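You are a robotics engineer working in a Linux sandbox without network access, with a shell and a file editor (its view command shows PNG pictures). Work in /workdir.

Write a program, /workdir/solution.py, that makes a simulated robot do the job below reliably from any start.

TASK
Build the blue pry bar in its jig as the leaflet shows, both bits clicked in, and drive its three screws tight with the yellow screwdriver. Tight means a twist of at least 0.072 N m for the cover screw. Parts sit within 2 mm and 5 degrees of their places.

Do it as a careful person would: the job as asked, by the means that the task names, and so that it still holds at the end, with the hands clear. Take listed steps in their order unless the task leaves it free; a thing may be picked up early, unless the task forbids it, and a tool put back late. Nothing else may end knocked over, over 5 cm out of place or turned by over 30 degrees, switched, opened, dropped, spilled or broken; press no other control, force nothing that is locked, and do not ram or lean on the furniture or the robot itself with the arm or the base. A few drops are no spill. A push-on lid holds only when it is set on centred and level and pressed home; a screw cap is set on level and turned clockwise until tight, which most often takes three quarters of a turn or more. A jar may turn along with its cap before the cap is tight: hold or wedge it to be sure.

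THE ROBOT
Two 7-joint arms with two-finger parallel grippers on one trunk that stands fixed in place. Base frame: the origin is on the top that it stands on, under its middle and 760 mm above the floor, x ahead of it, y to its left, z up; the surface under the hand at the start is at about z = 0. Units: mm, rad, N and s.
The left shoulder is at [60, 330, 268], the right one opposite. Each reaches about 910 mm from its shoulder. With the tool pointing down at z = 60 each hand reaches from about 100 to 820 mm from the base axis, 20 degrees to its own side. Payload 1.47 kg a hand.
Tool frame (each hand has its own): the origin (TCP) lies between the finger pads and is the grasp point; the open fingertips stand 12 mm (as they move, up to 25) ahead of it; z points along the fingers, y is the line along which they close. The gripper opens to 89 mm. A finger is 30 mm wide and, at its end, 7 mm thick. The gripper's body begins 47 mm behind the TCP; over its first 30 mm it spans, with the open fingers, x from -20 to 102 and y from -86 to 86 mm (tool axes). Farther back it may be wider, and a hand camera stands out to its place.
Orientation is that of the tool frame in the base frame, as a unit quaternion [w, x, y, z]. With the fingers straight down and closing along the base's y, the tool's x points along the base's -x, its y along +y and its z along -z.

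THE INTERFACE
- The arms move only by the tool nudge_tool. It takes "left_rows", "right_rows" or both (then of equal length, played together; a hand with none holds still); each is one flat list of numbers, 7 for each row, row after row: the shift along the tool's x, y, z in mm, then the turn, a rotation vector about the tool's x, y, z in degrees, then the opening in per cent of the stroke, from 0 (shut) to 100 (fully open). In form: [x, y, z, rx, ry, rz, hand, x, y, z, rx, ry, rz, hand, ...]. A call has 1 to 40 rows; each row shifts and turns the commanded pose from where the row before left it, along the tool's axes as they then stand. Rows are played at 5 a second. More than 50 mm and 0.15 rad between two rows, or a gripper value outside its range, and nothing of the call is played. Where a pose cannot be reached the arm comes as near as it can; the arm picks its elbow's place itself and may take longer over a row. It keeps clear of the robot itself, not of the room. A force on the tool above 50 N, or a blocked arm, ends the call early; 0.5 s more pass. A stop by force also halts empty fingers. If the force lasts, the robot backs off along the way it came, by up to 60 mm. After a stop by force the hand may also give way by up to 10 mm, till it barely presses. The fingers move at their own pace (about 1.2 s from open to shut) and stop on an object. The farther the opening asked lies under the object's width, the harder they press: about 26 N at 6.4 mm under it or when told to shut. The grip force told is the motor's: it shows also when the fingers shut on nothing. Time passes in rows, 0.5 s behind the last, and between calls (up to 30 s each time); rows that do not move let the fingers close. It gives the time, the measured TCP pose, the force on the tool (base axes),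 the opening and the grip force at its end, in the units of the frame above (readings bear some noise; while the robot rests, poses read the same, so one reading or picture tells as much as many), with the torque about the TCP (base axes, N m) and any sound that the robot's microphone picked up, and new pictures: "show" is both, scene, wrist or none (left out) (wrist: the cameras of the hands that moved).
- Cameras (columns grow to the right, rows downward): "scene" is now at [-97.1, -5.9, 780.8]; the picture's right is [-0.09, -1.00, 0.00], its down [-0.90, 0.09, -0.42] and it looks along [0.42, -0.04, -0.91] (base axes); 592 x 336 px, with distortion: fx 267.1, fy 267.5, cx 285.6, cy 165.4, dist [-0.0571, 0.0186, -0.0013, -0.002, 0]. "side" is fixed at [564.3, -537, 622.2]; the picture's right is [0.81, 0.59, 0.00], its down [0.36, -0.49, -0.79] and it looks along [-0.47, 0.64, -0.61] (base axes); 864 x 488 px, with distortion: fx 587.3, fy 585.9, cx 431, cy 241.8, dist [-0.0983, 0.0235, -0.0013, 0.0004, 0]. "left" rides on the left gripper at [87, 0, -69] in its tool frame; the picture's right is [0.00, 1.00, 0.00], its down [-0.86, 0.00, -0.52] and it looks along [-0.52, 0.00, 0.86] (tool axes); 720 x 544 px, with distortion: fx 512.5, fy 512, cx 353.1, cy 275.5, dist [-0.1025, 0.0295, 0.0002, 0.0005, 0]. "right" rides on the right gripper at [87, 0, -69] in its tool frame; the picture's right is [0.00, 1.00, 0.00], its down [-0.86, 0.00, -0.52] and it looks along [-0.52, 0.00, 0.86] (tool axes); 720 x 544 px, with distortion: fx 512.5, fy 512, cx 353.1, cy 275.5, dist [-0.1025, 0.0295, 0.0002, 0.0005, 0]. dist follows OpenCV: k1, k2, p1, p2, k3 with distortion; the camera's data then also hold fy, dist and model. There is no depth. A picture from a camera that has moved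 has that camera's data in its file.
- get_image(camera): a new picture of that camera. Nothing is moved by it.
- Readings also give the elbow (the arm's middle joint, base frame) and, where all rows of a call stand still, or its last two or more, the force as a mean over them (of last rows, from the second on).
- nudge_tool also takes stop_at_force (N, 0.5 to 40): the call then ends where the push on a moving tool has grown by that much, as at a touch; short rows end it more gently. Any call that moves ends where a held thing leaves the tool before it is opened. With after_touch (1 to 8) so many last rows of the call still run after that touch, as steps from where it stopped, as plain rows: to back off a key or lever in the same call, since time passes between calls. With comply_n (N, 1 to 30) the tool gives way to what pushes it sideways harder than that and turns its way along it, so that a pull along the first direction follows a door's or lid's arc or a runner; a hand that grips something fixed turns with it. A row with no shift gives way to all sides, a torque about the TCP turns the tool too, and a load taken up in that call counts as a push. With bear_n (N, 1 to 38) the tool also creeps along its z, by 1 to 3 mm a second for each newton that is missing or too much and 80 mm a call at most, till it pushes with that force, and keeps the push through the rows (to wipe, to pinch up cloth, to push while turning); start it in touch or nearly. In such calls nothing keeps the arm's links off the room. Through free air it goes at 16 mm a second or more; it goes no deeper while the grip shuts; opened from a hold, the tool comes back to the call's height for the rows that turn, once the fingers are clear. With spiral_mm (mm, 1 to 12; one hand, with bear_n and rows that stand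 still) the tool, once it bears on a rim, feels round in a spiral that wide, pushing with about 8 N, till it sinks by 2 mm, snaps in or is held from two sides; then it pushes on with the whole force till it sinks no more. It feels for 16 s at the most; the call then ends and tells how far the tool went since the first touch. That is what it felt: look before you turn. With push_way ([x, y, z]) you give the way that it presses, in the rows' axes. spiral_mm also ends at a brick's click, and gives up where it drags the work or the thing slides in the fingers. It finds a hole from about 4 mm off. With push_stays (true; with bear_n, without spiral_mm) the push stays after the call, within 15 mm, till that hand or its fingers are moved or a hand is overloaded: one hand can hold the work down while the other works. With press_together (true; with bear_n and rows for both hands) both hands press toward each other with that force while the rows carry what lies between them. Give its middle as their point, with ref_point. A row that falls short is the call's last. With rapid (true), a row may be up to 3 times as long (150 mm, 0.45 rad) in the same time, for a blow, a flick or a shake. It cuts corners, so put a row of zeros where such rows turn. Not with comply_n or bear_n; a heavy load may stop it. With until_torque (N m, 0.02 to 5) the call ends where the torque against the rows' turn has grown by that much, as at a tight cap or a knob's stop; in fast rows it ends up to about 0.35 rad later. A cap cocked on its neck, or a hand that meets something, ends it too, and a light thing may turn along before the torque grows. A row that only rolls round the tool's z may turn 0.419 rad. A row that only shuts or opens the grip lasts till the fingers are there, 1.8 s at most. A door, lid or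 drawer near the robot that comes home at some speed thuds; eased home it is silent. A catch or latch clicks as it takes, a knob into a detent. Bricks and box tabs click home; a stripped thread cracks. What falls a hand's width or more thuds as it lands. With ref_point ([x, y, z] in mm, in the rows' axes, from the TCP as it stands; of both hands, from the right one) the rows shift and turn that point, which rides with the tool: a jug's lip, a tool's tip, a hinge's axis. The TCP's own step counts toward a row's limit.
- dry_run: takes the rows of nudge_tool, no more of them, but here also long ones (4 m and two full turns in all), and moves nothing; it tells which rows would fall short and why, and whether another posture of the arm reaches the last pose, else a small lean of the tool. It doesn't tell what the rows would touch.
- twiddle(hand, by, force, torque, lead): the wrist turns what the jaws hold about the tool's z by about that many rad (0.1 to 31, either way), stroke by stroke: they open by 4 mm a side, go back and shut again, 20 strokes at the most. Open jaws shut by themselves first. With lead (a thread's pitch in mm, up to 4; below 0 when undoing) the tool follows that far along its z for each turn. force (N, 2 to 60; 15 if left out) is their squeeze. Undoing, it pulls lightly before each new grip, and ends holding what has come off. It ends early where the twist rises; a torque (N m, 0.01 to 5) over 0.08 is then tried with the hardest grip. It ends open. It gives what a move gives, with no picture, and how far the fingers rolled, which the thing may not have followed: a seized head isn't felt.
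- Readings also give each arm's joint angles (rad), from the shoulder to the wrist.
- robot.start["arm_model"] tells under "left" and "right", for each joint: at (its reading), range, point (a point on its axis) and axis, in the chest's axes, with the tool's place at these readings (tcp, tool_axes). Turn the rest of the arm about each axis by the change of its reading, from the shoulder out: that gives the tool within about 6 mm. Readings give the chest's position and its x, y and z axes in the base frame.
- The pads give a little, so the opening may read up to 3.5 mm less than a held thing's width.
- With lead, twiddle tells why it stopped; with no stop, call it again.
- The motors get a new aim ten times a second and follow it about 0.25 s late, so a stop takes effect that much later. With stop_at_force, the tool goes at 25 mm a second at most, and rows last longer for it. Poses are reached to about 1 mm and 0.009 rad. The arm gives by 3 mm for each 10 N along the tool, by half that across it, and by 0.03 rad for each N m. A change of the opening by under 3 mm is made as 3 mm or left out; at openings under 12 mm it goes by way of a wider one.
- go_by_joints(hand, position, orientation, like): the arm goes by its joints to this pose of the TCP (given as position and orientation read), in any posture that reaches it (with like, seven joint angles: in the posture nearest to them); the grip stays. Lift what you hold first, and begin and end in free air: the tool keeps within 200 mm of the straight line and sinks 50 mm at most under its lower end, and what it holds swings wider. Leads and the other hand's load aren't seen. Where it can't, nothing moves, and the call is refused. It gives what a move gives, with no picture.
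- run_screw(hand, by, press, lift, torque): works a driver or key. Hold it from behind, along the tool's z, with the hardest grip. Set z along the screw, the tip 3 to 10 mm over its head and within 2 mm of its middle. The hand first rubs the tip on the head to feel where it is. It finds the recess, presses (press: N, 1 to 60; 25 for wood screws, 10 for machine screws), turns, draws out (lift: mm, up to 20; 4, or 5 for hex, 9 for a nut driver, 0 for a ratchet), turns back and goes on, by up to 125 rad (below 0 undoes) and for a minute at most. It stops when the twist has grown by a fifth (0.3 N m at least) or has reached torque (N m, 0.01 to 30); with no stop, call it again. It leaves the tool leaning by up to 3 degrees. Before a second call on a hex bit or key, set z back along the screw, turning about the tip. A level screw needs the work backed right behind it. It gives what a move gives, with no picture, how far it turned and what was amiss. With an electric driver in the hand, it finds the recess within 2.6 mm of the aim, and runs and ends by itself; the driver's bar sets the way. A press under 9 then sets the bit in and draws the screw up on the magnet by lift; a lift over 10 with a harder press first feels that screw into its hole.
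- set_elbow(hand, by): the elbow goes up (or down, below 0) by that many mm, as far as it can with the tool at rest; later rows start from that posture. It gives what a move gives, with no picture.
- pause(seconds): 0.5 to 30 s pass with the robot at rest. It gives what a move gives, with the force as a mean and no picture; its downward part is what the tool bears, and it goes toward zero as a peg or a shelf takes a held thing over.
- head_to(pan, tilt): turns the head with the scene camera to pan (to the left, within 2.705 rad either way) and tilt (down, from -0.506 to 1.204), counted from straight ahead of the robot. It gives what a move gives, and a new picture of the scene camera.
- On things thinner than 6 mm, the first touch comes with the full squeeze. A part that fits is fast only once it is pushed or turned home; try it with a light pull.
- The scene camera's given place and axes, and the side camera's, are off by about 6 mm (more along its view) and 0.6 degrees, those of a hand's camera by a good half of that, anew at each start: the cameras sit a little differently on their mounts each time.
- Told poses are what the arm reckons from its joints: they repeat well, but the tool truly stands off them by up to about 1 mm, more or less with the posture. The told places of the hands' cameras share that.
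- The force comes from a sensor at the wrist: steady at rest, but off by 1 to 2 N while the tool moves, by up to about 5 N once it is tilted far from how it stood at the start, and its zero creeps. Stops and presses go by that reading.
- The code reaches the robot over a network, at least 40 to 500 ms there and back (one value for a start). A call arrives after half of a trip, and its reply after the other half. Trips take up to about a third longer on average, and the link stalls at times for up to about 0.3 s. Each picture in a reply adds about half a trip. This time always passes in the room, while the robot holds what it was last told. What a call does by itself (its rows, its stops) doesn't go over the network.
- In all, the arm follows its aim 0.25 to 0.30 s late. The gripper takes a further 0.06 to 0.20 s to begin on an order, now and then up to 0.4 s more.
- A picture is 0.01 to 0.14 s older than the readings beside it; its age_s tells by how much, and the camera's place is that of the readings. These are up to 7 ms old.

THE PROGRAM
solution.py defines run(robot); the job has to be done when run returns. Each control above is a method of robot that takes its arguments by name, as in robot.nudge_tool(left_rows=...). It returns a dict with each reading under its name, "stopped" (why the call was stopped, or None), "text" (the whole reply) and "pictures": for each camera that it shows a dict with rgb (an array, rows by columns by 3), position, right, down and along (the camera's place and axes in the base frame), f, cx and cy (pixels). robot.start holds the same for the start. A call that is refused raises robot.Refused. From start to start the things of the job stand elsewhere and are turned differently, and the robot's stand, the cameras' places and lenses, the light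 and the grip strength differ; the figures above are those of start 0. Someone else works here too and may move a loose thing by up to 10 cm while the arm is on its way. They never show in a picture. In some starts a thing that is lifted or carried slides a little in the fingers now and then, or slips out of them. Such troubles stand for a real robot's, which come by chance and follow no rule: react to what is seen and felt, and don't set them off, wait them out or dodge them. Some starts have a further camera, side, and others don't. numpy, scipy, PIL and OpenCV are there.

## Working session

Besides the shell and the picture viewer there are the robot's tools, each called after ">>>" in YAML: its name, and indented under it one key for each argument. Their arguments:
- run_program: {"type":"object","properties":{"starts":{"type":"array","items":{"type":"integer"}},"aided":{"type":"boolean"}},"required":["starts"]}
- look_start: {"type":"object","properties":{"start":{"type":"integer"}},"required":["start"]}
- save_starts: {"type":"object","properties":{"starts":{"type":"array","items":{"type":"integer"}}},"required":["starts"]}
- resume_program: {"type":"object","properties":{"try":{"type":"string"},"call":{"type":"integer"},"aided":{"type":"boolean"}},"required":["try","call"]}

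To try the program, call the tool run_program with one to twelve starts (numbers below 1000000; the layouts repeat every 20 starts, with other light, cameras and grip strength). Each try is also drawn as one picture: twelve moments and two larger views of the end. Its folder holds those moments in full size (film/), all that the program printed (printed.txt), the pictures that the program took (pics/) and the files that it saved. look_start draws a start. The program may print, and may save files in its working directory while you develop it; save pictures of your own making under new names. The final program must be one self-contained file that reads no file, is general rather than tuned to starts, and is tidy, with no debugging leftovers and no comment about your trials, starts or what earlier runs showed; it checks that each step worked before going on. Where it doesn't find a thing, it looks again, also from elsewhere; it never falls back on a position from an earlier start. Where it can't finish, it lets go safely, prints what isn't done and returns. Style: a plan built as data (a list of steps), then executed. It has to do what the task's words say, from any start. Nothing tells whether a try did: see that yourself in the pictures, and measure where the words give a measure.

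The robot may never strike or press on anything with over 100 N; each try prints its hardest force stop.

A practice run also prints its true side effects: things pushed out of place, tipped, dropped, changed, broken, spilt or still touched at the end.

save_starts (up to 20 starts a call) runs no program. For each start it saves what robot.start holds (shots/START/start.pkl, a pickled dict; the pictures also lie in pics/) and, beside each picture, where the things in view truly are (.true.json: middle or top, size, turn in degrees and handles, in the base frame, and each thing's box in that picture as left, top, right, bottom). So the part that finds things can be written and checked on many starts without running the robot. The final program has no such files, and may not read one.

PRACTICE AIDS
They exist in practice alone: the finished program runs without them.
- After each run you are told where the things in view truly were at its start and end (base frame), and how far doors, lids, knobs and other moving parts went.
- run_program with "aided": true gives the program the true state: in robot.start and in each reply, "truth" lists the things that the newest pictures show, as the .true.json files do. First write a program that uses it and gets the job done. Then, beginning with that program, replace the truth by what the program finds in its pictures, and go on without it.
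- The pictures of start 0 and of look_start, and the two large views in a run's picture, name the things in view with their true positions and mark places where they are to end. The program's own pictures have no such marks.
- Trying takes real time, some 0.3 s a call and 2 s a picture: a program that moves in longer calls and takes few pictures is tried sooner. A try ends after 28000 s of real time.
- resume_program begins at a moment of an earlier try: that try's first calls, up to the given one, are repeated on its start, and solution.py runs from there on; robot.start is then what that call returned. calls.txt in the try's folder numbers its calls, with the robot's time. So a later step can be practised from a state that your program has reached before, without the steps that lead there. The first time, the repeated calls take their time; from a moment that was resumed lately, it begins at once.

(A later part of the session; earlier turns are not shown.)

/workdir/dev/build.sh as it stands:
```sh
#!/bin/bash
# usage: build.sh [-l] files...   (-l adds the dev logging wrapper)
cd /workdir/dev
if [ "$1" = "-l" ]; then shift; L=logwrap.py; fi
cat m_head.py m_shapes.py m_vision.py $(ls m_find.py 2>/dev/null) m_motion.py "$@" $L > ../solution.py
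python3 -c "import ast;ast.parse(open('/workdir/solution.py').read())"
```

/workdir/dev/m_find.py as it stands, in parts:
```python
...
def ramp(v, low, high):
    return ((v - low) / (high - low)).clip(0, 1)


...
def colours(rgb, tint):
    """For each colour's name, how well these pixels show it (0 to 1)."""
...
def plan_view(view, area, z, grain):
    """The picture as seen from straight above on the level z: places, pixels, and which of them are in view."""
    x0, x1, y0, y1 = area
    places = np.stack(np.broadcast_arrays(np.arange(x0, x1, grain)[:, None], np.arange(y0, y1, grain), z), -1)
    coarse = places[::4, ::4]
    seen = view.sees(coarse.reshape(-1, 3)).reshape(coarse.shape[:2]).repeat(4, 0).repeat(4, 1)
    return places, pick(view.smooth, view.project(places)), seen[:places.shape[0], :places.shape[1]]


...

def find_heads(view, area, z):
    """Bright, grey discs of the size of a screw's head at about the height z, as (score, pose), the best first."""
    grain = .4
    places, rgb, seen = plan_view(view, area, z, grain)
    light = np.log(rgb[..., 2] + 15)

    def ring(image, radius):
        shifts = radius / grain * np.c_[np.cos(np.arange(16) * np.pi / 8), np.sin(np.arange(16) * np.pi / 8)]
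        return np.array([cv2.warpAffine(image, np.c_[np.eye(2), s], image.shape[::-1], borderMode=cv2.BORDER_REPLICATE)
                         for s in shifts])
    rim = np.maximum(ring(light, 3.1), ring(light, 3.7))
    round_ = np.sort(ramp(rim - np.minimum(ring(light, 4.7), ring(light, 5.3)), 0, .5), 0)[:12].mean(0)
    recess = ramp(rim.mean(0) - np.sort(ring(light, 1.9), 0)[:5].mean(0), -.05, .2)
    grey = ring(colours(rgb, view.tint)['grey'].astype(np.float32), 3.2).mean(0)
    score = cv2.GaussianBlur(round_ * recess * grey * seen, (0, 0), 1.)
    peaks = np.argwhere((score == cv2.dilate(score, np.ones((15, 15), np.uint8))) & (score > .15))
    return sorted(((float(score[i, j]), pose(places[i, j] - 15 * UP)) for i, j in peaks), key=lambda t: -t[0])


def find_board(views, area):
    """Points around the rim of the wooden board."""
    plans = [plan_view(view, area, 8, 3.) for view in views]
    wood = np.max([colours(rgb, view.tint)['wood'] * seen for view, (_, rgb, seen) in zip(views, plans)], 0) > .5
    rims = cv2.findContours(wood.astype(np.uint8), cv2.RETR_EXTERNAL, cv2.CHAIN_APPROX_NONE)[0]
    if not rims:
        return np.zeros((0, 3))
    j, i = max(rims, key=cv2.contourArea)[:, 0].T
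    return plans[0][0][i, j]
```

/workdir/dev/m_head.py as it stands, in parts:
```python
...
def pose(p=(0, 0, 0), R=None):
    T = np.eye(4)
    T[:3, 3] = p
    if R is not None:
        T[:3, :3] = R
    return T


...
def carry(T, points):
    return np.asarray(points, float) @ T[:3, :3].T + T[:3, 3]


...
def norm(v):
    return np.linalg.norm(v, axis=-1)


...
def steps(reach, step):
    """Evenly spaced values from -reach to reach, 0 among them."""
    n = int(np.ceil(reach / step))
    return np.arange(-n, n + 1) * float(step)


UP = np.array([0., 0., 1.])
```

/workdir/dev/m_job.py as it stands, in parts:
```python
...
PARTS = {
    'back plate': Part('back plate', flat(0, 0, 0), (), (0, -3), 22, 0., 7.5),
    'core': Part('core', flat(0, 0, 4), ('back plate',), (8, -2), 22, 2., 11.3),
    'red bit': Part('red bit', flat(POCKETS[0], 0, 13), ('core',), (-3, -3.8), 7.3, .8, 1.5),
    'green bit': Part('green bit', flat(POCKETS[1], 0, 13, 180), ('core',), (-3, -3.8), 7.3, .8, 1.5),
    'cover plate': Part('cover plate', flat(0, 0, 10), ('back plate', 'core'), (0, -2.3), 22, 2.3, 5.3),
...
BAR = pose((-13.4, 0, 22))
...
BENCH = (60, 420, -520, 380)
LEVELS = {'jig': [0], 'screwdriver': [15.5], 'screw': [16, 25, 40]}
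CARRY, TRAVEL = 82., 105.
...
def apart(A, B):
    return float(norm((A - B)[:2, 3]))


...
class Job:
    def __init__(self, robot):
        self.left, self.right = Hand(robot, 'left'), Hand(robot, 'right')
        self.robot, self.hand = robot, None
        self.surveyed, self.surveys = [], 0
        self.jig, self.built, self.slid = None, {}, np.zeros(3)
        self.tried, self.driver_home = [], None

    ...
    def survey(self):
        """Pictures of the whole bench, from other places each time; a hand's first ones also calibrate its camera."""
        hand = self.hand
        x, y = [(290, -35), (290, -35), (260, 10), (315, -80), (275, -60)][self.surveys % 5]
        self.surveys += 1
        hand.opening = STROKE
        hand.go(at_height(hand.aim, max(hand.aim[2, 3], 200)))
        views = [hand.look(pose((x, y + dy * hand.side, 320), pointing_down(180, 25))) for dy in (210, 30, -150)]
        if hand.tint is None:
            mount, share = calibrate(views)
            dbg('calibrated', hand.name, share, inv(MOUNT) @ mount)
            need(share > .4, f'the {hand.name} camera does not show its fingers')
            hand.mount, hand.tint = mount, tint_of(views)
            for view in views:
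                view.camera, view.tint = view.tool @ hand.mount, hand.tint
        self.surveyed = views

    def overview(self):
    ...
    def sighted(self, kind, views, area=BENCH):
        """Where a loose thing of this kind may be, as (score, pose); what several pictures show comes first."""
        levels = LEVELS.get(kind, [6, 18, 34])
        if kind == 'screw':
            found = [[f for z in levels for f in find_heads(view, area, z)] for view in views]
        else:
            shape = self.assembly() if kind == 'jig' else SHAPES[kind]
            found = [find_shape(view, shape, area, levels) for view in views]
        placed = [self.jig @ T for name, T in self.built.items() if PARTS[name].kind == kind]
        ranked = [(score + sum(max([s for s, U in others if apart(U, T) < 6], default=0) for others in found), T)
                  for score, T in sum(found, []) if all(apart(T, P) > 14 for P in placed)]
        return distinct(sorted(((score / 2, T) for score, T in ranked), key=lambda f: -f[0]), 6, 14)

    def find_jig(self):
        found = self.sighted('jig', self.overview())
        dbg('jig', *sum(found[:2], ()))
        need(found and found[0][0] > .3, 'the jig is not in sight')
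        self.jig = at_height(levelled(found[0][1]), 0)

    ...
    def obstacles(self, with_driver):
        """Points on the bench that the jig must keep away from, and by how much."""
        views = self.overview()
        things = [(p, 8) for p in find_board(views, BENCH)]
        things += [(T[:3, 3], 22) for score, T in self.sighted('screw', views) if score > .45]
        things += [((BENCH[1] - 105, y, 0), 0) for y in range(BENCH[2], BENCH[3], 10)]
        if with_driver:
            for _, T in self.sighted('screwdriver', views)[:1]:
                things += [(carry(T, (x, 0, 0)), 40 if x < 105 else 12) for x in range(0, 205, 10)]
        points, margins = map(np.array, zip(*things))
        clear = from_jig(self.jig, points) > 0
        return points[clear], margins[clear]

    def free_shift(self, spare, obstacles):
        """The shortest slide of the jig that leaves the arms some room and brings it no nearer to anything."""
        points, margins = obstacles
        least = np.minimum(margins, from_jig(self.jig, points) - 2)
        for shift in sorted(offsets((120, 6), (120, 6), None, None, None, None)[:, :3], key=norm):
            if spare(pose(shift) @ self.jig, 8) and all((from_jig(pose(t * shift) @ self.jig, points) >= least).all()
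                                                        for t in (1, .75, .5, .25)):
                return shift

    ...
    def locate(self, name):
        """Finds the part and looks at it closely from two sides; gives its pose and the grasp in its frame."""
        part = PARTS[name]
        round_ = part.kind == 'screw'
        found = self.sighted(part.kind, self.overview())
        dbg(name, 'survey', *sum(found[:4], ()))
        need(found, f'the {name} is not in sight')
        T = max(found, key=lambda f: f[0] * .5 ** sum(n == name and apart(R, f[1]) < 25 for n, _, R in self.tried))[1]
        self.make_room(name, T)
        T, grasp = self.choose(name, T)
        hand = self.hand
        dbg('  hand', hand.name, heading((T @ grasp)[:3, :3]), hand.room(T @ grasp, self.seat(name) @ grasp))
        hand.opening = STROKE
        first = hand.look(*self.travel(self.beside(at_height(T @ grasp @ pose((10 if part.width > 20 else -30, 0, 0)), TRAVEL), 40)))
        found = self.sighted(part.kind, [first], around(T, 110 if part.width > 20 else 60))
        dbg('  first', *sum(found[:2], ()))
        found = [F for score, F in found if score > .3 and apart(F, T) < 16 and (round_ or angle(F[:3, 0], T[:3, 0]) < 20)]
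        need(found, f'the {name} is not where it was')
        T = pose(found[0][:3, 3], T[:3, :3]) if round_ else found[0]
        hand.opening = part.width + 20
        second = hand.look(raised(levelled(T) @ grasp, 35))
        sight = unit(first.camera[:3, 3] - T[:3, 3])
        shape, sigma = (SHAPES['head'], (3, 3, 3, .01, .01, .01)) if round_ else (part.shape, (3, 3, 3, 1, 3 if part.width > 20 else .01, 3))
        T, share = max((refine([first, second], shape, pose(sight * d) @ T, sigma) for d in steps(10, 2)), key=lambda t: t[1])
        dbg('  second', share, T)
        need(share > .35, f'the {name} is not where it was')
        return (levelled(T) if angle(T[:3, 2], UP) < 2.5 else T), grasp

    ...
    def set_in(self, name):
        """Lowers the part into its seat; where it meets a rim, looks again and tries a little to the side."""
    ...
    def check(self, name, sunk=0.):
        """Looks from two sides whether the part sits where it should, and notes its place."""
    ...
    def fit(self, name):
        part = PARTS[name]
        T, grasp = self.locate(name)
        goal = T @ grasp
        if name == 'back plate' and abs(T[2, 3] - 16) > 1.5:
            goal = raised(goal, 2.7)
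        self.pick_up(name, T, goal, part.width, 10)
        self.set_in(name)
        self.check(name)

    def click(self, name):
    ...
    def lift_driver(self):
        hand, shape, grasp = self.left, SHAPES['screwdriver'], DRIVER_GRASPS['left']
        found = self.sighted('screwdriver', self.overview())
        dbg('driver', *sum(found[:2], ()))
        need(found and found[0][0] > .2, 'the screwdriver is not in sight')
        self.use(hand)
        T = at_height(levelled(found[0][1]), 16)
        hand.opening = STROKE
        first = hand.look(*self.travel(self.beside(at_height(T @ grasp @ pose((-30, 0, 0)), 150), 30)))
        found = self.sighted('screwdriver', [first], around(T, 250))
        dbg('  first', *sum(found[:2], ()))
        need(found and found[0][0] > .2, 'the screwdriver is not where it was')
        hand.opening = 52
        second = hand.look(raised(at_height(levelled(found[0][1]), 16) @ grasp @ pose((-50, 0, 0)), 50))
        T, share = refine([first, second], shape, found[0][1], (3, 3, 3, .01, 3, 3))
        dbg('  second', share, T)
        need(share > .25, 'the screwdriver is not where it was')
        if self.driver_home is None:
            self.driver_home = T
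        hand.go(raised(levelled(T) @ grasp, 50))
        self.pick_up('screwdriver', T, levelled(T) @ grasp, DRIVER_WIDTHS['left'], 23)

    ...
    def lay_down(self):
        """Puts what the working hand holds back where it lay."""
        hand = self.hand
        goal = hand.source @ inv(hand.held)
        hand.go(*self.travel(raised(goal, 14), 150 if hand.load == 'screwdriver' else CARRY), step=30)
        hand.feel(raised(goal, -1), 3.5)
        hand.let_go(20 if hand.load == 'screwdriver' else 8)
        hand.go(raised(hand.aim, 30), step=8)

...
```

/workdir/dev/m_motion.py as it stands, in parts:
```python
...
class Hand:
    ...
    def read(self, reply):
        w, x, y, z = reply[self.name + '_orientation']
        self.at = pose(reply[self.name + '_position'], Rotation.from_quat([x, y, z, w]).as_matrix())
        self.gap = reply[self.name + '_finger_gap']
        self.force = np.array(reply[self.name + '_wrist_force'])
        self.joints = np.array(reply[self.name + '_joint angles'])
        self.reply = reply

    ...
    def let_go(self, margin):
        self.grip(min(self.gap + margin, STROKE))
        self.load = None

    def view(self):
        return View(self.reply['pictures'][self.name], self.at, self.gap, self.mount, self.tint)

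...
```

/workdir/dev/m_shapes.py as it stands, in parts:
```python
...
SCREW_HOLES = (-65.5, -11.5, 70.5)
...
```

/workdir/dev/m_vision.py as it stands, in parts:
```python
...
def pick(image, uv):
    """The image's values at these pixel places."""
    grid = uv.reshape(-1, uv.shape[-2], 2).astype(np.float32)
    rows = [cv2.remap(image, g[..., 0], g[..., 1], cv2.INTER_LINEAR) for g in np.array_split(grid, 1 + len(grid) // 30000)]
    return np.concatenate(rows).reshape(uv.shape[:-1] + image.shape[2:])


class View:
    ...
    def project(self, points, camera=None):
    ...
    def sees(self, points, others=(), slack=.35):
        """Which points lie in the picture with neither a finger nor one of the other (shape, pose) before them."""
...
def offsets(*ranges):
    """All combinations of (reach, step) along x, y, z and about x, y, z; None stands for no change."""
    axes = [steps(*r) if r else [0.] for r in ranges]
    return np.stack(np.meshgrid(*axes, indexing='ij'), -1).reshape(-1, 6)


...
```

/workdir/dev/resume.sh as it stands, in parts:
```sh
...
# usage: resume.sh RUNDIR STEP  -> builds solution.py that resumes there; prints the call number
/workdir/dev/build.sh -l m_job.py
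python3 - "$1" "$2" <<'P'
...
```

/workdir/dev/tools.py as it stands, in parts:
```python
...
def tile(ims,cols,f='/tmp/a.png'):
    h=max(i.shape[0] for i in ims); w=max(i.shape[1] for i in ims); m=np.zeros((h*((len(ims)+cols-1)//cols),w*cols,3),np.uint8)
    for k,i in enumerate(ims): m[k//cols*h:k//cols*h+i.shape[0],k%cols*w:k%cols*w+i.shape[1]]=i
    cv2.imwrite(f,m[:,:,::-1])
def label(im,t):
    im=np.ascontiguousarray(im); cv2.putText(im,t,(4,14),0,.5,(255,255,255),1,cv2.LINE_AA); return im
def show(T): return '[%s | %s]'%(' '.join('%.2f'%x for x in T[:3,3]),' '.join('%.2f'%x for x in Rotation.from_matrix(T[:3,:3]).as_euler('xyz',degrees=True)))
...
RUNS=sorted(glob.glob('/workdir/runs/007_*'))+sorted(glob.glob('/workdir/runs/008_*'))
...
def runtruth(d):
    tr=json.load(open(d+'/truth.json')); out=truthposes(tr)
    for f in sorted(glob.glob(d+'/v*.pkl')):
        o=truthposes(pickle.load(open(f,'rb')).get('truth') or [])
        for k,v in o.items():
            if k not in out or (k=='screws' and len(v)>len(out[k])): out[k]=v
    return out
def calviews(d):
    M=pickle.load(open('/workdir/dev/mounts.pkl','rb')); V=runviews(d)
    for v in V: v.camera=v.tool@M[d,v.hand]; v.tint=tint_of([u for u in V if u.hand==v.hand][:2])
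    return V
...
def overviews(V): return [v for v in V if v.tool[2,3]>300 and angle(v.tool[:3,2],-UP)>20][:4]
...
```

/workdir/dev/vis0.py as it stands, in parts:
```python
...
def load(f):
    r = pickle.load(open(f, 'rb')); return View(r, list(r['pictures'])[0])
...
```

```bash
kill -- -$(cat /tmp/bash_jobs.1000/295e19f32c9a/pid); cd /workdir/dev; python3 - <<'E'
s=open('m_find.py').read()
a=s.index('def find_heads'); b=s.index('def find_board')
s=s[:a]+'''def find_heads(view, area, levels):
    """Bright, grey discs of the size of a screw's head, as (score, pose) with the head at each of these levels."""
    eye, z = view.camera[:3, 3], np.median(levels)
    grain = max(.4, .8 * (eye[2] - z) / view.focus[0])
    places, rgb, seen = plan_view(view, area, z, grain)
    light = np.log(rgb[..., 2] + 15)
    grey = colours(rgb, view.tint)['grey'].astype(np.float32)
    inner, outer = (cv2.blur(light, (int(width / grain) | 1,) * 2) for width in (6, 13))
    seeds = np.argwhere(seen & (inner > outer + .02) & (grey > 0))
    if not len(seeds):
        return []

    def ring(image, radius):
        a = np.arange(16) * np.pi / 8
        return pick(image, seeds[:, None, ::-1] + radius / grain * np.c_[np.cos(a), np.sin(a)]).T
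    rim = np.maximum(ring(light, 3.1), ring(light, 3.7))
    round_ = np.sort(ramp(rim - np.minimum(ring(light, 4.7), ring(light, 5.3)), 0, .5), 0)[:12].mean(0)
    recess = ramp(rim.mean(0) - np.sort(ring(light, 1.9), 0)[:5].mean(0), -.05, .2)
    score = np.zeros_like(light)
    score[tuple(seeds.T)] = round_ * recess * ring(grey, 3.2).mean(0)
    score = cv2.GaussianBlur(score, (0, 0), .4 / grain)
    peaks = np.argwhere((score == cv2.dilate(score, np.ones((11, 11), np.uint8))) & (score > .15))
    return [(float(score[i, j]), pose(eye + (places[i, j] - eye) * (level - eye[2]) / (z - eye[2]) - 16 * UP))
            for i, j in peaks for level in levels]


'''+s[b:]
s=s.replace("    seeds = np.argwhere(seen & (inner > outer + .02) & (grey > 0))","    seeds = np.argwhere(seen & (inner > outer + .02))")
s=s.replace('''    """The picture as seen from straight above on the level z: places, pixels, and which of them are in view."""
    x0, x1, y0, y1 = area
    places = np.stack(np.broadcast_arrays(np.arange(x0, x1, grain)[:, None], np.arange(y0, y1, grain), z), -1)
    coarse = places[::4, ::4]
    seen = view.sees(coarse.reshape(-1, 3)).reshape(coarse.shape[:2]).repeat(4, 0).repeat(4, 1)
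''','''    """The picture as seen from straight above on the level z: places, pixels, and which of them are in view."""
    x0, x1, y0, y1 = area
    places = np.stack(np.broadcast_arrays(np.arange(x0, x1, grain)[:, None], np.arange(y0, y1, grain), z), -1)
    coarse = places[::4, ::4]
    seen = view.sees(coarse.reshape(-1, 3)).reshape(coarse.shape[:2]).repeat(4, 0).repeat(4, 1)
''')
open('m_find.py','w').write(s)
s=open('m_job.py').read()
s=s.replace("found = [[f for z in levels for f in find_heads(view, area, z)] for view in views]","found = [find_heads(view, area, levels) for view in views]")
s=s.replace("""        ranked = [(score + sum(max([s for s, U in others if apart(U, T) < 6], default=0) for others in found), T)
""","""        ranked = [(score + sum(max([s * np.exp(-(norm((U - T)[:3, 3]) / 7) ** 2) for s, U in others], default=0)
                               for others in found), T)
""")
open('m_job.py','w').write(s)
E
cd ..; cat > dev/t_room.py <<'E'
exec(open('/workdir/dev/tools.py').read())
class R: 
    start=pickle.load(open('/workdir/shots/0/start.pkl','rb'))
for k in map(int,sys.argv[1:]):
    d=RUNS[k]; V=overviews(calviews(d)); tr=runtruth(d)
    job=Job(R); job.surveyed=V[:3]; t=time.time(); job.find_jig(); t1=time.time()
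    def spare(jig, margin):
        holes = carry(jig @ BAR, [(x, 0, 0) for x in SCREW_HOLES])
        return min(norm((holes - centre)[:, :2]).min() - radius for centre, radius in ((job.right.shoulder, 180), (job.left.shoulder, 240), (np.zeros(3), 135)))>margin
    out=''
    if not spare(job.jig,0):
        out=(job.free_shift(spare,job.obstacles(True)),job.free_shift(spare,job.obstacles(False)))
    t2=time.time()
    S=job.sighted('screw',V[:3])
    print(k,show(job.jig),out,' '.join('%.2f%s'%(s,'*%d'%T[2,3] if min(apart(T,U) for U in tr['screws'])<8 else '') for s,T in S),'%.1f %.1f %.1f'%(t1-t,t2-t1,time.time()-t2),flush=True)
E
timeout 200 python3 dev/t_room.py 0 2 4
```

```text
0 [196.03 -109.33 0.00 | 0.00 0.00 -118.26]  1.34*0 0.96*8 0.81 0.78 0.67 0.67 1.9 0.0 36.2
2 [198.04 -255.74 0.00 | 0.00 0.00 -89.94] (None, array([48., 12.,  0.])) 1.62*8 1.49*0 1.42*9 1.11 0.74 0.74 1.5 66.9 34.0
4 [182.75 -250.50 0.00 | 0.00 0.00 -89.86] (None, None) 1.13*9 0.85*0 0.61 0.57 0.57*0 0.56 1.5 22.6 10.8
```

```bash
cd /workdir; sed -i 's/    peaks = np.argwhere((score == cv2.dilate(score, np.ones((11, 11), np.uint8))) & (score > .15))/    peaks = np.argwhere((score == cv2.dilate(score, np.ones((11, 11), np.uint8))) \& (score > .15))\n    peaks = peaks[np.argsort(-score[tuple(peaks.T)])[:14]]/' dev/m_find.py
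timeout 400 python3 - <<'E'
exec(open('/workdir/dev/tools.py').read())
rows=[]
for k in (0,2,4,10,12,15,16,19):
    d=RUNS[k]; V=overviews(calviews(d))[:2]; tr=runtruth(d)
    for v in V:
        t=time.time(); F=find_heads(v,BENCH,[25]); dt=time.time()-t
        ims=[]
        for s,T in F:
            uv=v.project(carry(T,(0,0,16))); im=cv2.getRectSubPix(v.rgb,(24,24),(float(uv[0]),float(uv[1])))
            im=cv2.resize(im,(72,72),interpolation=cv2.INTER_CUBIC)
            ok=min(apart(T,U) for U in tr['screws'])<8
            im=np.vstack([np.full((16,72,3),(0,130,0) if ok else (0,0,0),np.uint8),im])
            ims.append(label(im,'%.2f'%s))
        ims+=[np.zeros((88,72,3),np.uint8)]*(14-len(ims))
        rows.append(np.hstack(ims[:11]))
        print(k,v.hand,'%.1f'%dt,end='; ')
tile(rows,2)
E
```

```text
0 right 0.6; 0 right 0.5; 2 right 0.5; 2 right 0.6; 4 right 0.6; 4 right 0.5; 10 right 0.4; 10 right 0.6; 12 right 0.6; 12 right 0.5; 15 right 0.5; 15 right 0.4; 16 right 0.5; 16 right 0.6; 19 right 0.5; 19 right 0.6; 
```

View /tmp/a.png

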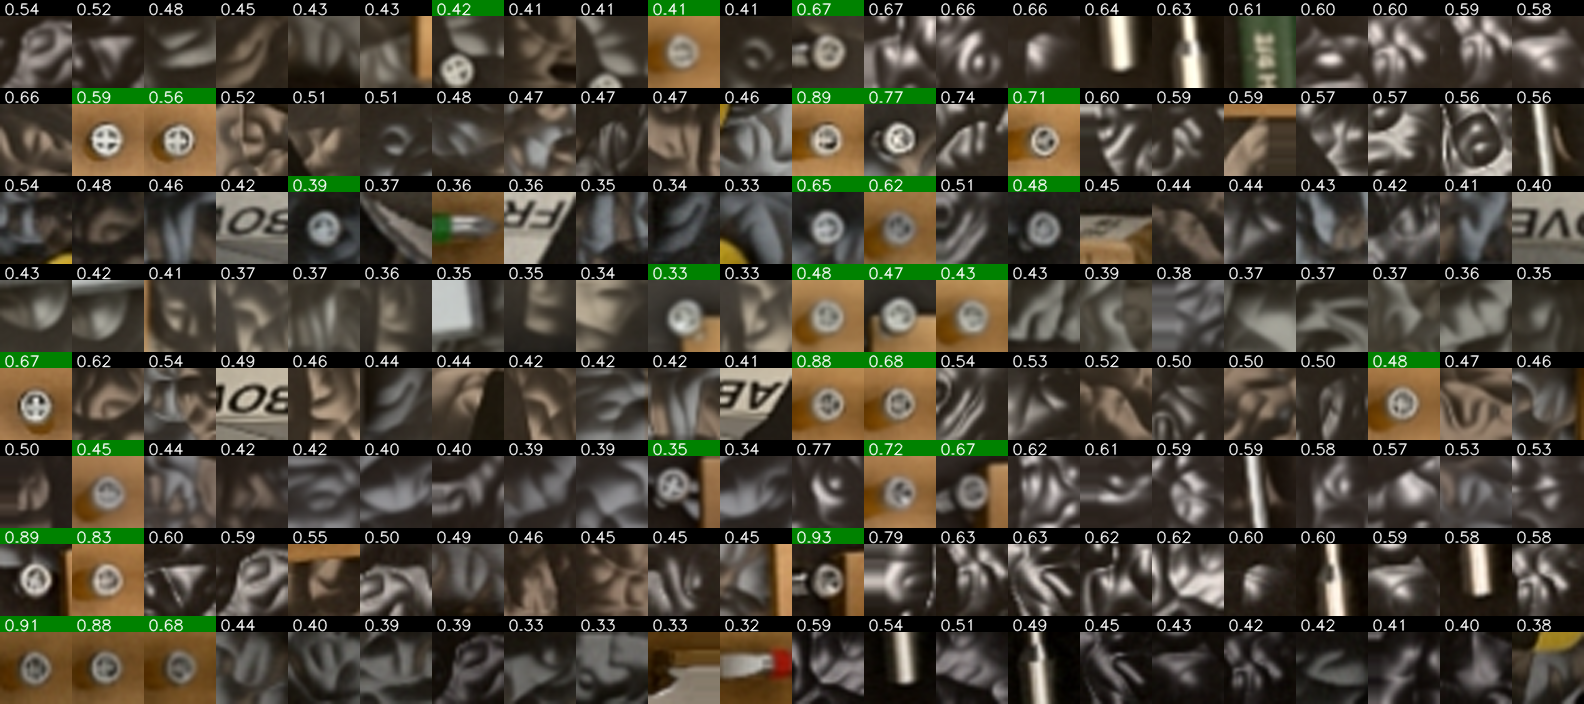

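```bash
cd /workdir; cat > dev/t_heads.py <<'E'
exec(open('/workdir/dev/tools.py').read())
data=[]
for k in range(20):
    d=RUNS[k]; V=overviews(calviews(d)); tr=runtruth(d)
    for v in V:
        F=find_heads(v,BENCH,[25])
        cands=[(T,0) for s,T in F if min(norm(v.project(carry(T,(0,0,16)))-v.project(carry(U,(0,0,16)))) for U in tr['screws'])>14]
        for U in tr['screws']:
            p=carry(U,(0,0,15.5))
            if v.sees(p[None])[0]: cands.append((pose(v.camera[:3,3]+(p-v.camera[:3,3])*(25-v.camera[2,3])/(p[2]-v.camera[2,3])-16*UP),1))
        for T,y in cands:
            P=T[:3,3]+16*UP; r=np.arange(-12,12.01,.4)
            g=np.stack(np.broadcast_arrays(P[0]+r[:,None],P[1]+r,25.),-1)
            data.append((k,y,pick(v.smooth,v.project(g)),v.tint))
pickle.dump(data,open('/tmp/heads.pkl','wb')); print(len(data),sum(d[1] for d in data))
E
timeout 500 python3 dev/t_heads.py
cat > /tmp/t2.py <<'E'
exec(open('/workdir/dev/tools.py').read())
data=pickle.load(open('/tmp/heads.pkl','rb'))
seeds=np.argwhere(np.ones((17,17)))+22
a=np.arange(16)*np.pi/8
def feats(rgb,tint):
    light=np.log(rgb[...,2]+15); grey=colours(rgb,tint)['grey'].astype(np.float32)
    ring=lambda im,r: pick(im,seeds[:,None,::-1]+r/.4*np.c_[np.cos(a),np.sin(a)]).T
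    R={r:ring(light,r) for r in (1.,1.9,3.1,3.7,4.7,5.3,6.2)}
    rim=np.maximum(R[3.1],R[3.7]); out=np.minimum(R[4.7],R[5.3])
    step=rim-out
    round_=np.sort(ramp(step,0,.5),0)[:12].mean(0)
    recess=ramp(rim.mean(0)-np.sort(R[1.9],0)[:5].mean(0),-.05,.2)
    g=ring(grey,3.2).mean(0)
    even=step.mean(0)/(rim.std(0)+.02)
    even2=step.mean(0)/(step.std(0)+.02)
    even3=step.mean(0)/(rim.std(0)+out.std(0)+.03)
    S={'old':round_*recess*g,'e1':ramp(even,1,8)*g,'e2':ramp(even2,1,6)*g,'e3':ramp(even3,.5,4)*g,'e1r':ramp(even,1,8)*g*recess,'e3r':ramp(even3,.5,4)*g*recess,'e3ro':ramp(even3,.5,3.5)*g*recess*np.sqrt(round_),
       'e3r2':ramp(even3,.5,3.5)*g*ramp(rim.mean(0)-np.sort(R[1.9],0)[:5].mean(0),-.12,.1),'e13':ramp(even,1,7)**.5*ramp(even3,.5,3.5)**.5*g*ramp(rim.mean(0)-np.sort(R[1.9],0)[:5].mean(0),-.12,.1)}
    return {n:s.max() for n,s in S.items()}
F=[feats(d[2],d[3]) for d in data]; y=np.array([d[1] for d in data])>0
for n in F[0]:
    s=np.array([f[n] for f in F]); print(n,'true',np.percentile(s[y],[0,2,5,10,25,50]).round(2),'false',np.percentile(s[~y],[50,90,98,99.5,100]).round(2))
E
python3 /tmp/t2.py
```

```text
1198 220
old true [0.12 0.15 0.18 0.31 0.5  0.75] false [0.5  0.65 0.74 0.8  0.89]
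e1 true [0.48 0.74 0.83 0.98 1.   1.  ] false [0.17 0.37 0.65 1.   1.  ]
e2 true [0.18 0.23 0.32 0.37 0.51 0.74] false [0.15 0.31 0.47 0.77 1.  ]
e3 true [0.32 0.39 0.43 0.5  0.58 0.69] false [0.1  0.21 0.34 0.47 0.81]
e1r true [0.   0.07 0.14 0.24 0.47 0.71] false [0.09 0.2  0.3  0.38 0.49]
e3r true [0.01 0.06 0.11 0.19 0.33 0.45] false [0.06 0.14 0.24 0.3  0.38]
e3ro true [0.   0.06 0.12 0.22 0.37 0.52] false [0.06 0.13 0.24 0.3  0.41]
e3r2 true [0.2  0.32 0.41 0.46 0.59 0.7 ] false [0.09 0.2  0.3  0.39 0.45]
e13 true [0.2  0.37 0.43 0.53 0.68 0.79] false [0.11 0.21 0.29 0.35 0.4 ]
```

```bash
cd /workdir/dev; python3 - <<'E'
s=open('m_find.py').read()
a=s.index('    rim = np.maximum(ring(light, 3.1)'); b=s.index('    return [(float(score[i, j]), pose(eye')
s=s[:a]+'''    rim, ground = np.maximum(ring(light, 3.1), ring(light, 3.7)), np.minimum(ring(light, 4.7), ring(light, 5.3))
    step = (rim - ground).mean(0)
    even = ramp(step / (rim.std(0) + .02), 1, 7) * ramp(step / (rim.std(0) + ground.std(0) + .03), .5, 3.5)
    recess = ramp(rim.mean(0) - np.sort(ring(light, 1.9), 0)[:5].mean(0), -.12, .1)
    score = np.zeros_like(light)
    score[tuple(seeds.T)] = np.sqrt(even) * recess * ring(grey, 3.2).mean(0)
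    peaks = np.argwhere((score == cv2.dilate(score, np.ones((11, 11), np.uint8))) & (score > .15))
    peaks = peaks[np.argsort(-score[tuple(peaks.T)])[:14]]
'''+s[b:]
s=s.replace('grain = max(.4, .8 * (eye[2] - z) / view.focus[0])','grain = max(.3, .6 * (eye[2] - z) / view.focus[0])')
open('m_find.py','w').write(s)
E
cd ..; (timeout 280 python3 dev/t_room.py 0 1 2 3 4 5 6 7 8 9 > /tmp/o1 &  timeout 280 python3 dev/t_room.py 10 11 12 13 14 15 16 17 18 19 > /tmp/o2; wait); cat /tmp/o1 /tmp/o2
```

```text
0 [196.03 -109.33 0.00 | 0.00 0.00 -118.26]  1.69*0 1.08*9 1.08*9 1.05 0.50 0.40 1.6 0.0 3.2
1 [234.69 -201.59 0.00 | 0.00 0.00 -90.03]  1.63*9 1.53*9 1.41*9 0.49 0.43 0.36 1.6 0.0 2.6
2 [198.04 -255.74 0.00 | 0.00 0.00 -89.94] (None, array([48., 12.,  0.])) 1.73*0 1.65*9 1.64*9 1.00 0.45 0.38 1.7 6.2 2.5
3 [194.64 -146.60 0.00 | 0.00 0.00 -86.39]  1.92*0 1.23*9 1.13*9 1.06 0.43 0.37 1.7 0.0 2.6
4 [182.75 -250.50 0.00 | 0.00 0.00 -89.86] (None, array([66.,  0.,  0.])) 1.42*0 1.33*0 1.12*9 0.41 0.39 0.39 1.5 6.6 2.7
5 [210.79 -198.39 0.00 | 0.00 0.00 -83.61] (array([12., 12.,  0.]), array([12., 12.,  0.])) 1.59*9 1.51*9 1.50*9 0.46 0.45 0.44 1.5 5.9 2.6
6 [235.99 -249.47 0.00 | 0.00 0.00 -89.90] (None, array([12.,  0.,  0.])) 1.26*9 1.24*9 1.16*9 0.41 0.39 0.38 1.7 6.5 2.7
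7 [204.68 -151.22 0.00 | 0.00 0.00 -100.13]  1.42*8 1.35*8 1.17*8 0.55 0.40 0.37 1.6 0.0 2.7
8 [218.51 -177.77 0.00 | 0.00 0.00 -64.94]  1.62*9 1.51*9 1.47*9 0.53 0.42 0.39 1.6 0.0 2.5
9 [235.53 -200.58 0.00 | 0.00 0.00 -90.08]  1.85*0 1.73*9 1.63*9 1.00 0.40 0.38 1.5 0.0 2.5
10 [169.37 -279.59 0.00 | 0.00 0.00 95.63] (None, array([78.,  0.,  0.])) 1.16*8 0.98*8 0.91*8 0.48 0.39 0.34 1.7 7.7 2.7
11 [237.89 -221.78 0.00 | 0.00 0.00 88.03] (array([12.,  0.,  0.]), array([12.,  0.,  0.])) 1.52*9 1.31*9 1.22*9 0.42 0.38 0.37 1.7 7.0 2.6
12 [185.97 -249.39 0.00 | 0.00 0.00 -90.04] (None, array([60.,  6.,  0.])) 1.86*9 1.70*9 1.30*9 0.37 0.37 0.37 1.6 7.1 2.8
13 [234.55 -150.42 0.00 | 0.00 0.00 -89.56]  1.48*9 1.43*9 1.07*9 0.41 0.41 0.36 1.7 0.0 2.9
14 [255.90 -174.46 0.00 | 0.00 0.00 -83.97]  1.65*9 1.60*9 1.60*9 0.49 0.43 0.41 1.8 0.0 3.2
15 [149.83 -192.08 0.00 | 0.00 0.00 -88.36] (None, array([48., 48.,  0.])) 1.70*0 1.49*9 1.06*9 0.83 0.51 0.46 1.5 7.1 3.0
16 [193.67 -169.92 0.00 | 0.00 0.00 126.59]  1.87*0 1.35*9 1.24*9 0.94 0.47 0.42 1.6 0.0 2.6
17 [234.03 -201.38 0.00 | 0.00 0.00 -90.19]  1.78*9 1.72*9 1.60*9 0.49 0.40 0.40 1.6 0.0 2.7
18 [220.35 -264.22 0.00 | 0.00 0.00 109.66] (array([12., 12.,  0.]), array([12., 12.,  0.])) 1.64*9 1.47*8 1.28*8 0.47 0.38 0.37 1.7 5.1 1.8
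19 [185.71 -120.44 0.00 | 0.00 0.00 154.02]  1.26*9 1.09*9 0.99*9 0.40 0.39 0.35 1.4 0.0 2.1
```

```bash
cd /workdir/dev; python3 - <<'E'
s=open('m_job.py').read()
s=s.replace("'screw': [16, 25, 40]}","'screw': [16, 25]}")
s=s.replace("things += [(carry(T, (x, 0, 0)), 40 if x < 105 else 12) for x in range(0, 205, 10)]","things += [(carry(T, (x, 0, 0)), 22 if x < 65 else 34 if x < 105 else 9) for x in range(0, 205, 10)]")
s=s.replace("offsets((120, 6), (120, 6), None","offsets((120, 4), (120, 4), None").replace("if spare(pose(shift) @ self.jig, 8) and","if spare(pose(shift) @ self.jig, 5) and")
s=s.replace("for score, T in self.sighted('screw', views) if score > .45]","for score, T in self.sighted('screw', views) if score > .6]")
s=s.replace("for d in steps(10, 2)), key","for d in steps(20, 2)), key")
s=s.replace("""        placed = [self.jig @ T for name, T in self.built.items() if PARTS[name].kind == kind]
""","""        placed = [T for name, seat in self.built.items() if PARTS[name].kind == kind
                  for T in (self.jig @ seat, self.emptied.get(name, self.jig @ seat))]
""")
s=s.replace("        self.surveyed, self.surveys = [], 0\n","        self.surveyed, self.surveys, self.emptied = [], 0, {}\n")
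s=s.replace("        self.surveyed = views\n","        self.surveyed, self.emptied = views, {}\n")
s=s.replace("""        self.set_in(name)
        self.check(name)
""","""        self.emptied[name] = T
        self.set_in(name)
        self.check(name)
""")
s=s.replace("DRIVER_WIDTHS['left'], 23)","DRIVER_WIDTHS['left'], 14)").replace("hand.let_go(20 if hand.load == 'screwdriver' else 8)","hand.let_go(14 if hand.load == 'screwdriver' else 8)")
open('m_job.py','w').write(s)
E
./build.sh -l m_job.py; cd ..; (timeout 280 python3 dev/t_room.py 2 4 5 6 > /tmp/o1 &  timeout 280 python3 dev/t_room.py 10 11 12 15 18 > /tmp/o2; wait); cat /tmp/o1 /tmp/o2
```

```text
2 [198.04 -255.74 0.00 | 0.00 0.00 -89.94] (array([36., 48.,  0.]), array([44., 16.,  0.])) 1.75*0 1.71*9 1.70*9 0.60 0.36 0.35 1.6 6.1 2.8
4 [182.75 -250.50 0.00 | 0.00 0.00 -89.86] (None, array([64.,  0.,  0.])) 1.43*0 1.35*0 1.08*9 0.36 0.31 0.30 1.6 7.5 2.8
5 [210.79 -198.39 0.00 | 0.00 0.00 -83.61] (array([12.,  4.,  0.]), array([12.,  4.,  0.])) 1.61*9 1.57*9 1.54*9 0.50 0.44 0.36 1.6 6.6 2.4
6 [235.99 -249.47 0.00 | 0.00 0.00 -89.90] (array([ 4., 20.,  0.]), array([8., 0., 0.])) 1.29*9 1.24*9 1.19*9 0.40 0.39 0.34 1.8 6.2 2.7
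10 [169.37 -279.59 0.00 | 0.00 0.00 95.63] (None, array([72.,  0.,  0.])) 1.17*9 1.04*9 0.93*9 0.47 0.46 0.34 1.6 8.3 2.4
11 [237.89 -221.78 0.00 | 0.00 0.00 88.03] (array([8., 0., 0.]), array([8., 0., 0.])) 1.54*9 1.31*9 1.19*9 0.42 0.42 0.41 1.8 6.7 2.3
12 [185.97 -249.39 0.00 | 0.00 0.00 -90.04] (None, array([56., 12.,  0.])) 1.81*9 1.74*9 1.30*9 0.35 0.35 0.33 1.8 7.1 2.9
15 [149.83 -192.08 0.00 | 0.00 0.00 -88.36] (array([40., 52.,  0.]), array([52., 36.,  0.])) 1.74*0 1.54*9 1.06*9 0.49 0.44 0.34 1.6 7.1 2.3
18 [220.35 -264.22 0.00 | 0.00 0.00 109.66] (array([12.,  0.,  0.]), array([12.,  0.,  0.])) 1.67*9 1.54*9 1.28*9 0.45 0.36 0.32 1.7 4.9 2.1
```

>>> run_program:
  starts: [13]

```text
start 13: the program ran to its end; ended at 332 s after 137 calls; force stops 0; side effects: none; picture: runs/016_start13/film.png
truly, at the start (base frame, mm): pry bar jig middle [235.0, -150.0, 15.0], turned -90.0 degrees; pry bar back plate middle [238.0, 118.0, 24.0], turned -85.0 degrees; pry bar core middle [280.0, 116.0, 19.0], turned -85.0 degrees; pry bar cover plate middle [321.0, 126.0, 17.0], turned -85.0 degrees; pocket clip middle [190.0, 183.0, 19.0], turned -85.0 degrees; red banded bit middle [195.0, 129.0, 19.0], turned -85.0 degrees; green banded bit middle [197.0, 98.0, 19.0], turned -85.0 degrees; cover screw middle [200.0, 65.0, 18.0], turned -85.0 degrees; cover screw middle [203.0, 37.0, 18.0], turned -85.0 degrees; cover screw middle [206.0, 9.0, 18.0], turned -85.0 degrees; pry bar leaflet middle [475.0, -50.0, 133.0], turned -90.0 degrees; steel parts dish middle [360.0, 355.0, 21.0], turned -90.0 degrees; parts board middle [259.0, 114.0, 11.0], turned -85.0 degrees; cross screwdriver middle [327.0, -213.0, 15.0], turned -91.0 degrees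; wallet middle [660.0, 120.0, 9.0], turned -83.0 degrees; vernier calliper middle [219.0, 402.0, 3.0], turned -90.0 degrees
truly, at the end (base frame, mm): pry bar jig middle [235.0, -150.0, 15.0], turned -90.0 degrees; pry bar back plate middle [235.0, -137.0, 30.0], turned -90.0 degrees; pry bar core middle [235.0, -150.0, 29.0], turned -90.0 degrees; pry bar cover plate middle [235.0, -137.0, 33.0], turned -90.0 degrees; pocket clip middle [234.0, -91.0, 38.0], turned -91.0 degrees; red banded bit middle [235.0, -147.0, 30.0], turned -90.0 degrees; green banded bit middle [235.0, -175.0, 32.0], turned -90.0 degrees; cover screw middle [201.0, 65.0, 18.0], turned -85.0 degrees; cover screw middle [203.0, 37.0, 18.0], turned -85.0 degrees; cover screw middle [235.0, -71.0, 35.0], turned -176.0 degrees; parts board middle [259.0, 114.0, 11.0], turned -85.0 degrees; pry bar cover plate middle [424.0, 558.0, 26.0], turned -94.0 degrees; steel parts dish middle [360.0, 355.0, 21.0], turned -90.0 degrees; pry bar leaflet middle [475.0, -50.0, 133.0], turned -90.0 degrees; pocket pry bar middle [423.0, 546.0, 22.0], turned -94.0 degrees; kitchen scale middle [405.0, 546.0, 9.0], turned -90.0 degrees
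truly, parts that move: calliper slide slides from 0 (shut) to 100 (open) mm: -0 at the start, -0 to -0 on the way, -0 at the end
Stopped because the jig is not in sight. Not done: set the rear screw in its hole; set the middle screw in its hole; set the front screw in its hole; drive the rear screw tight; drive the middle screw tight; drive the front screw tight; slide the jig back; put the screwdriver back; take the hands clear.
```

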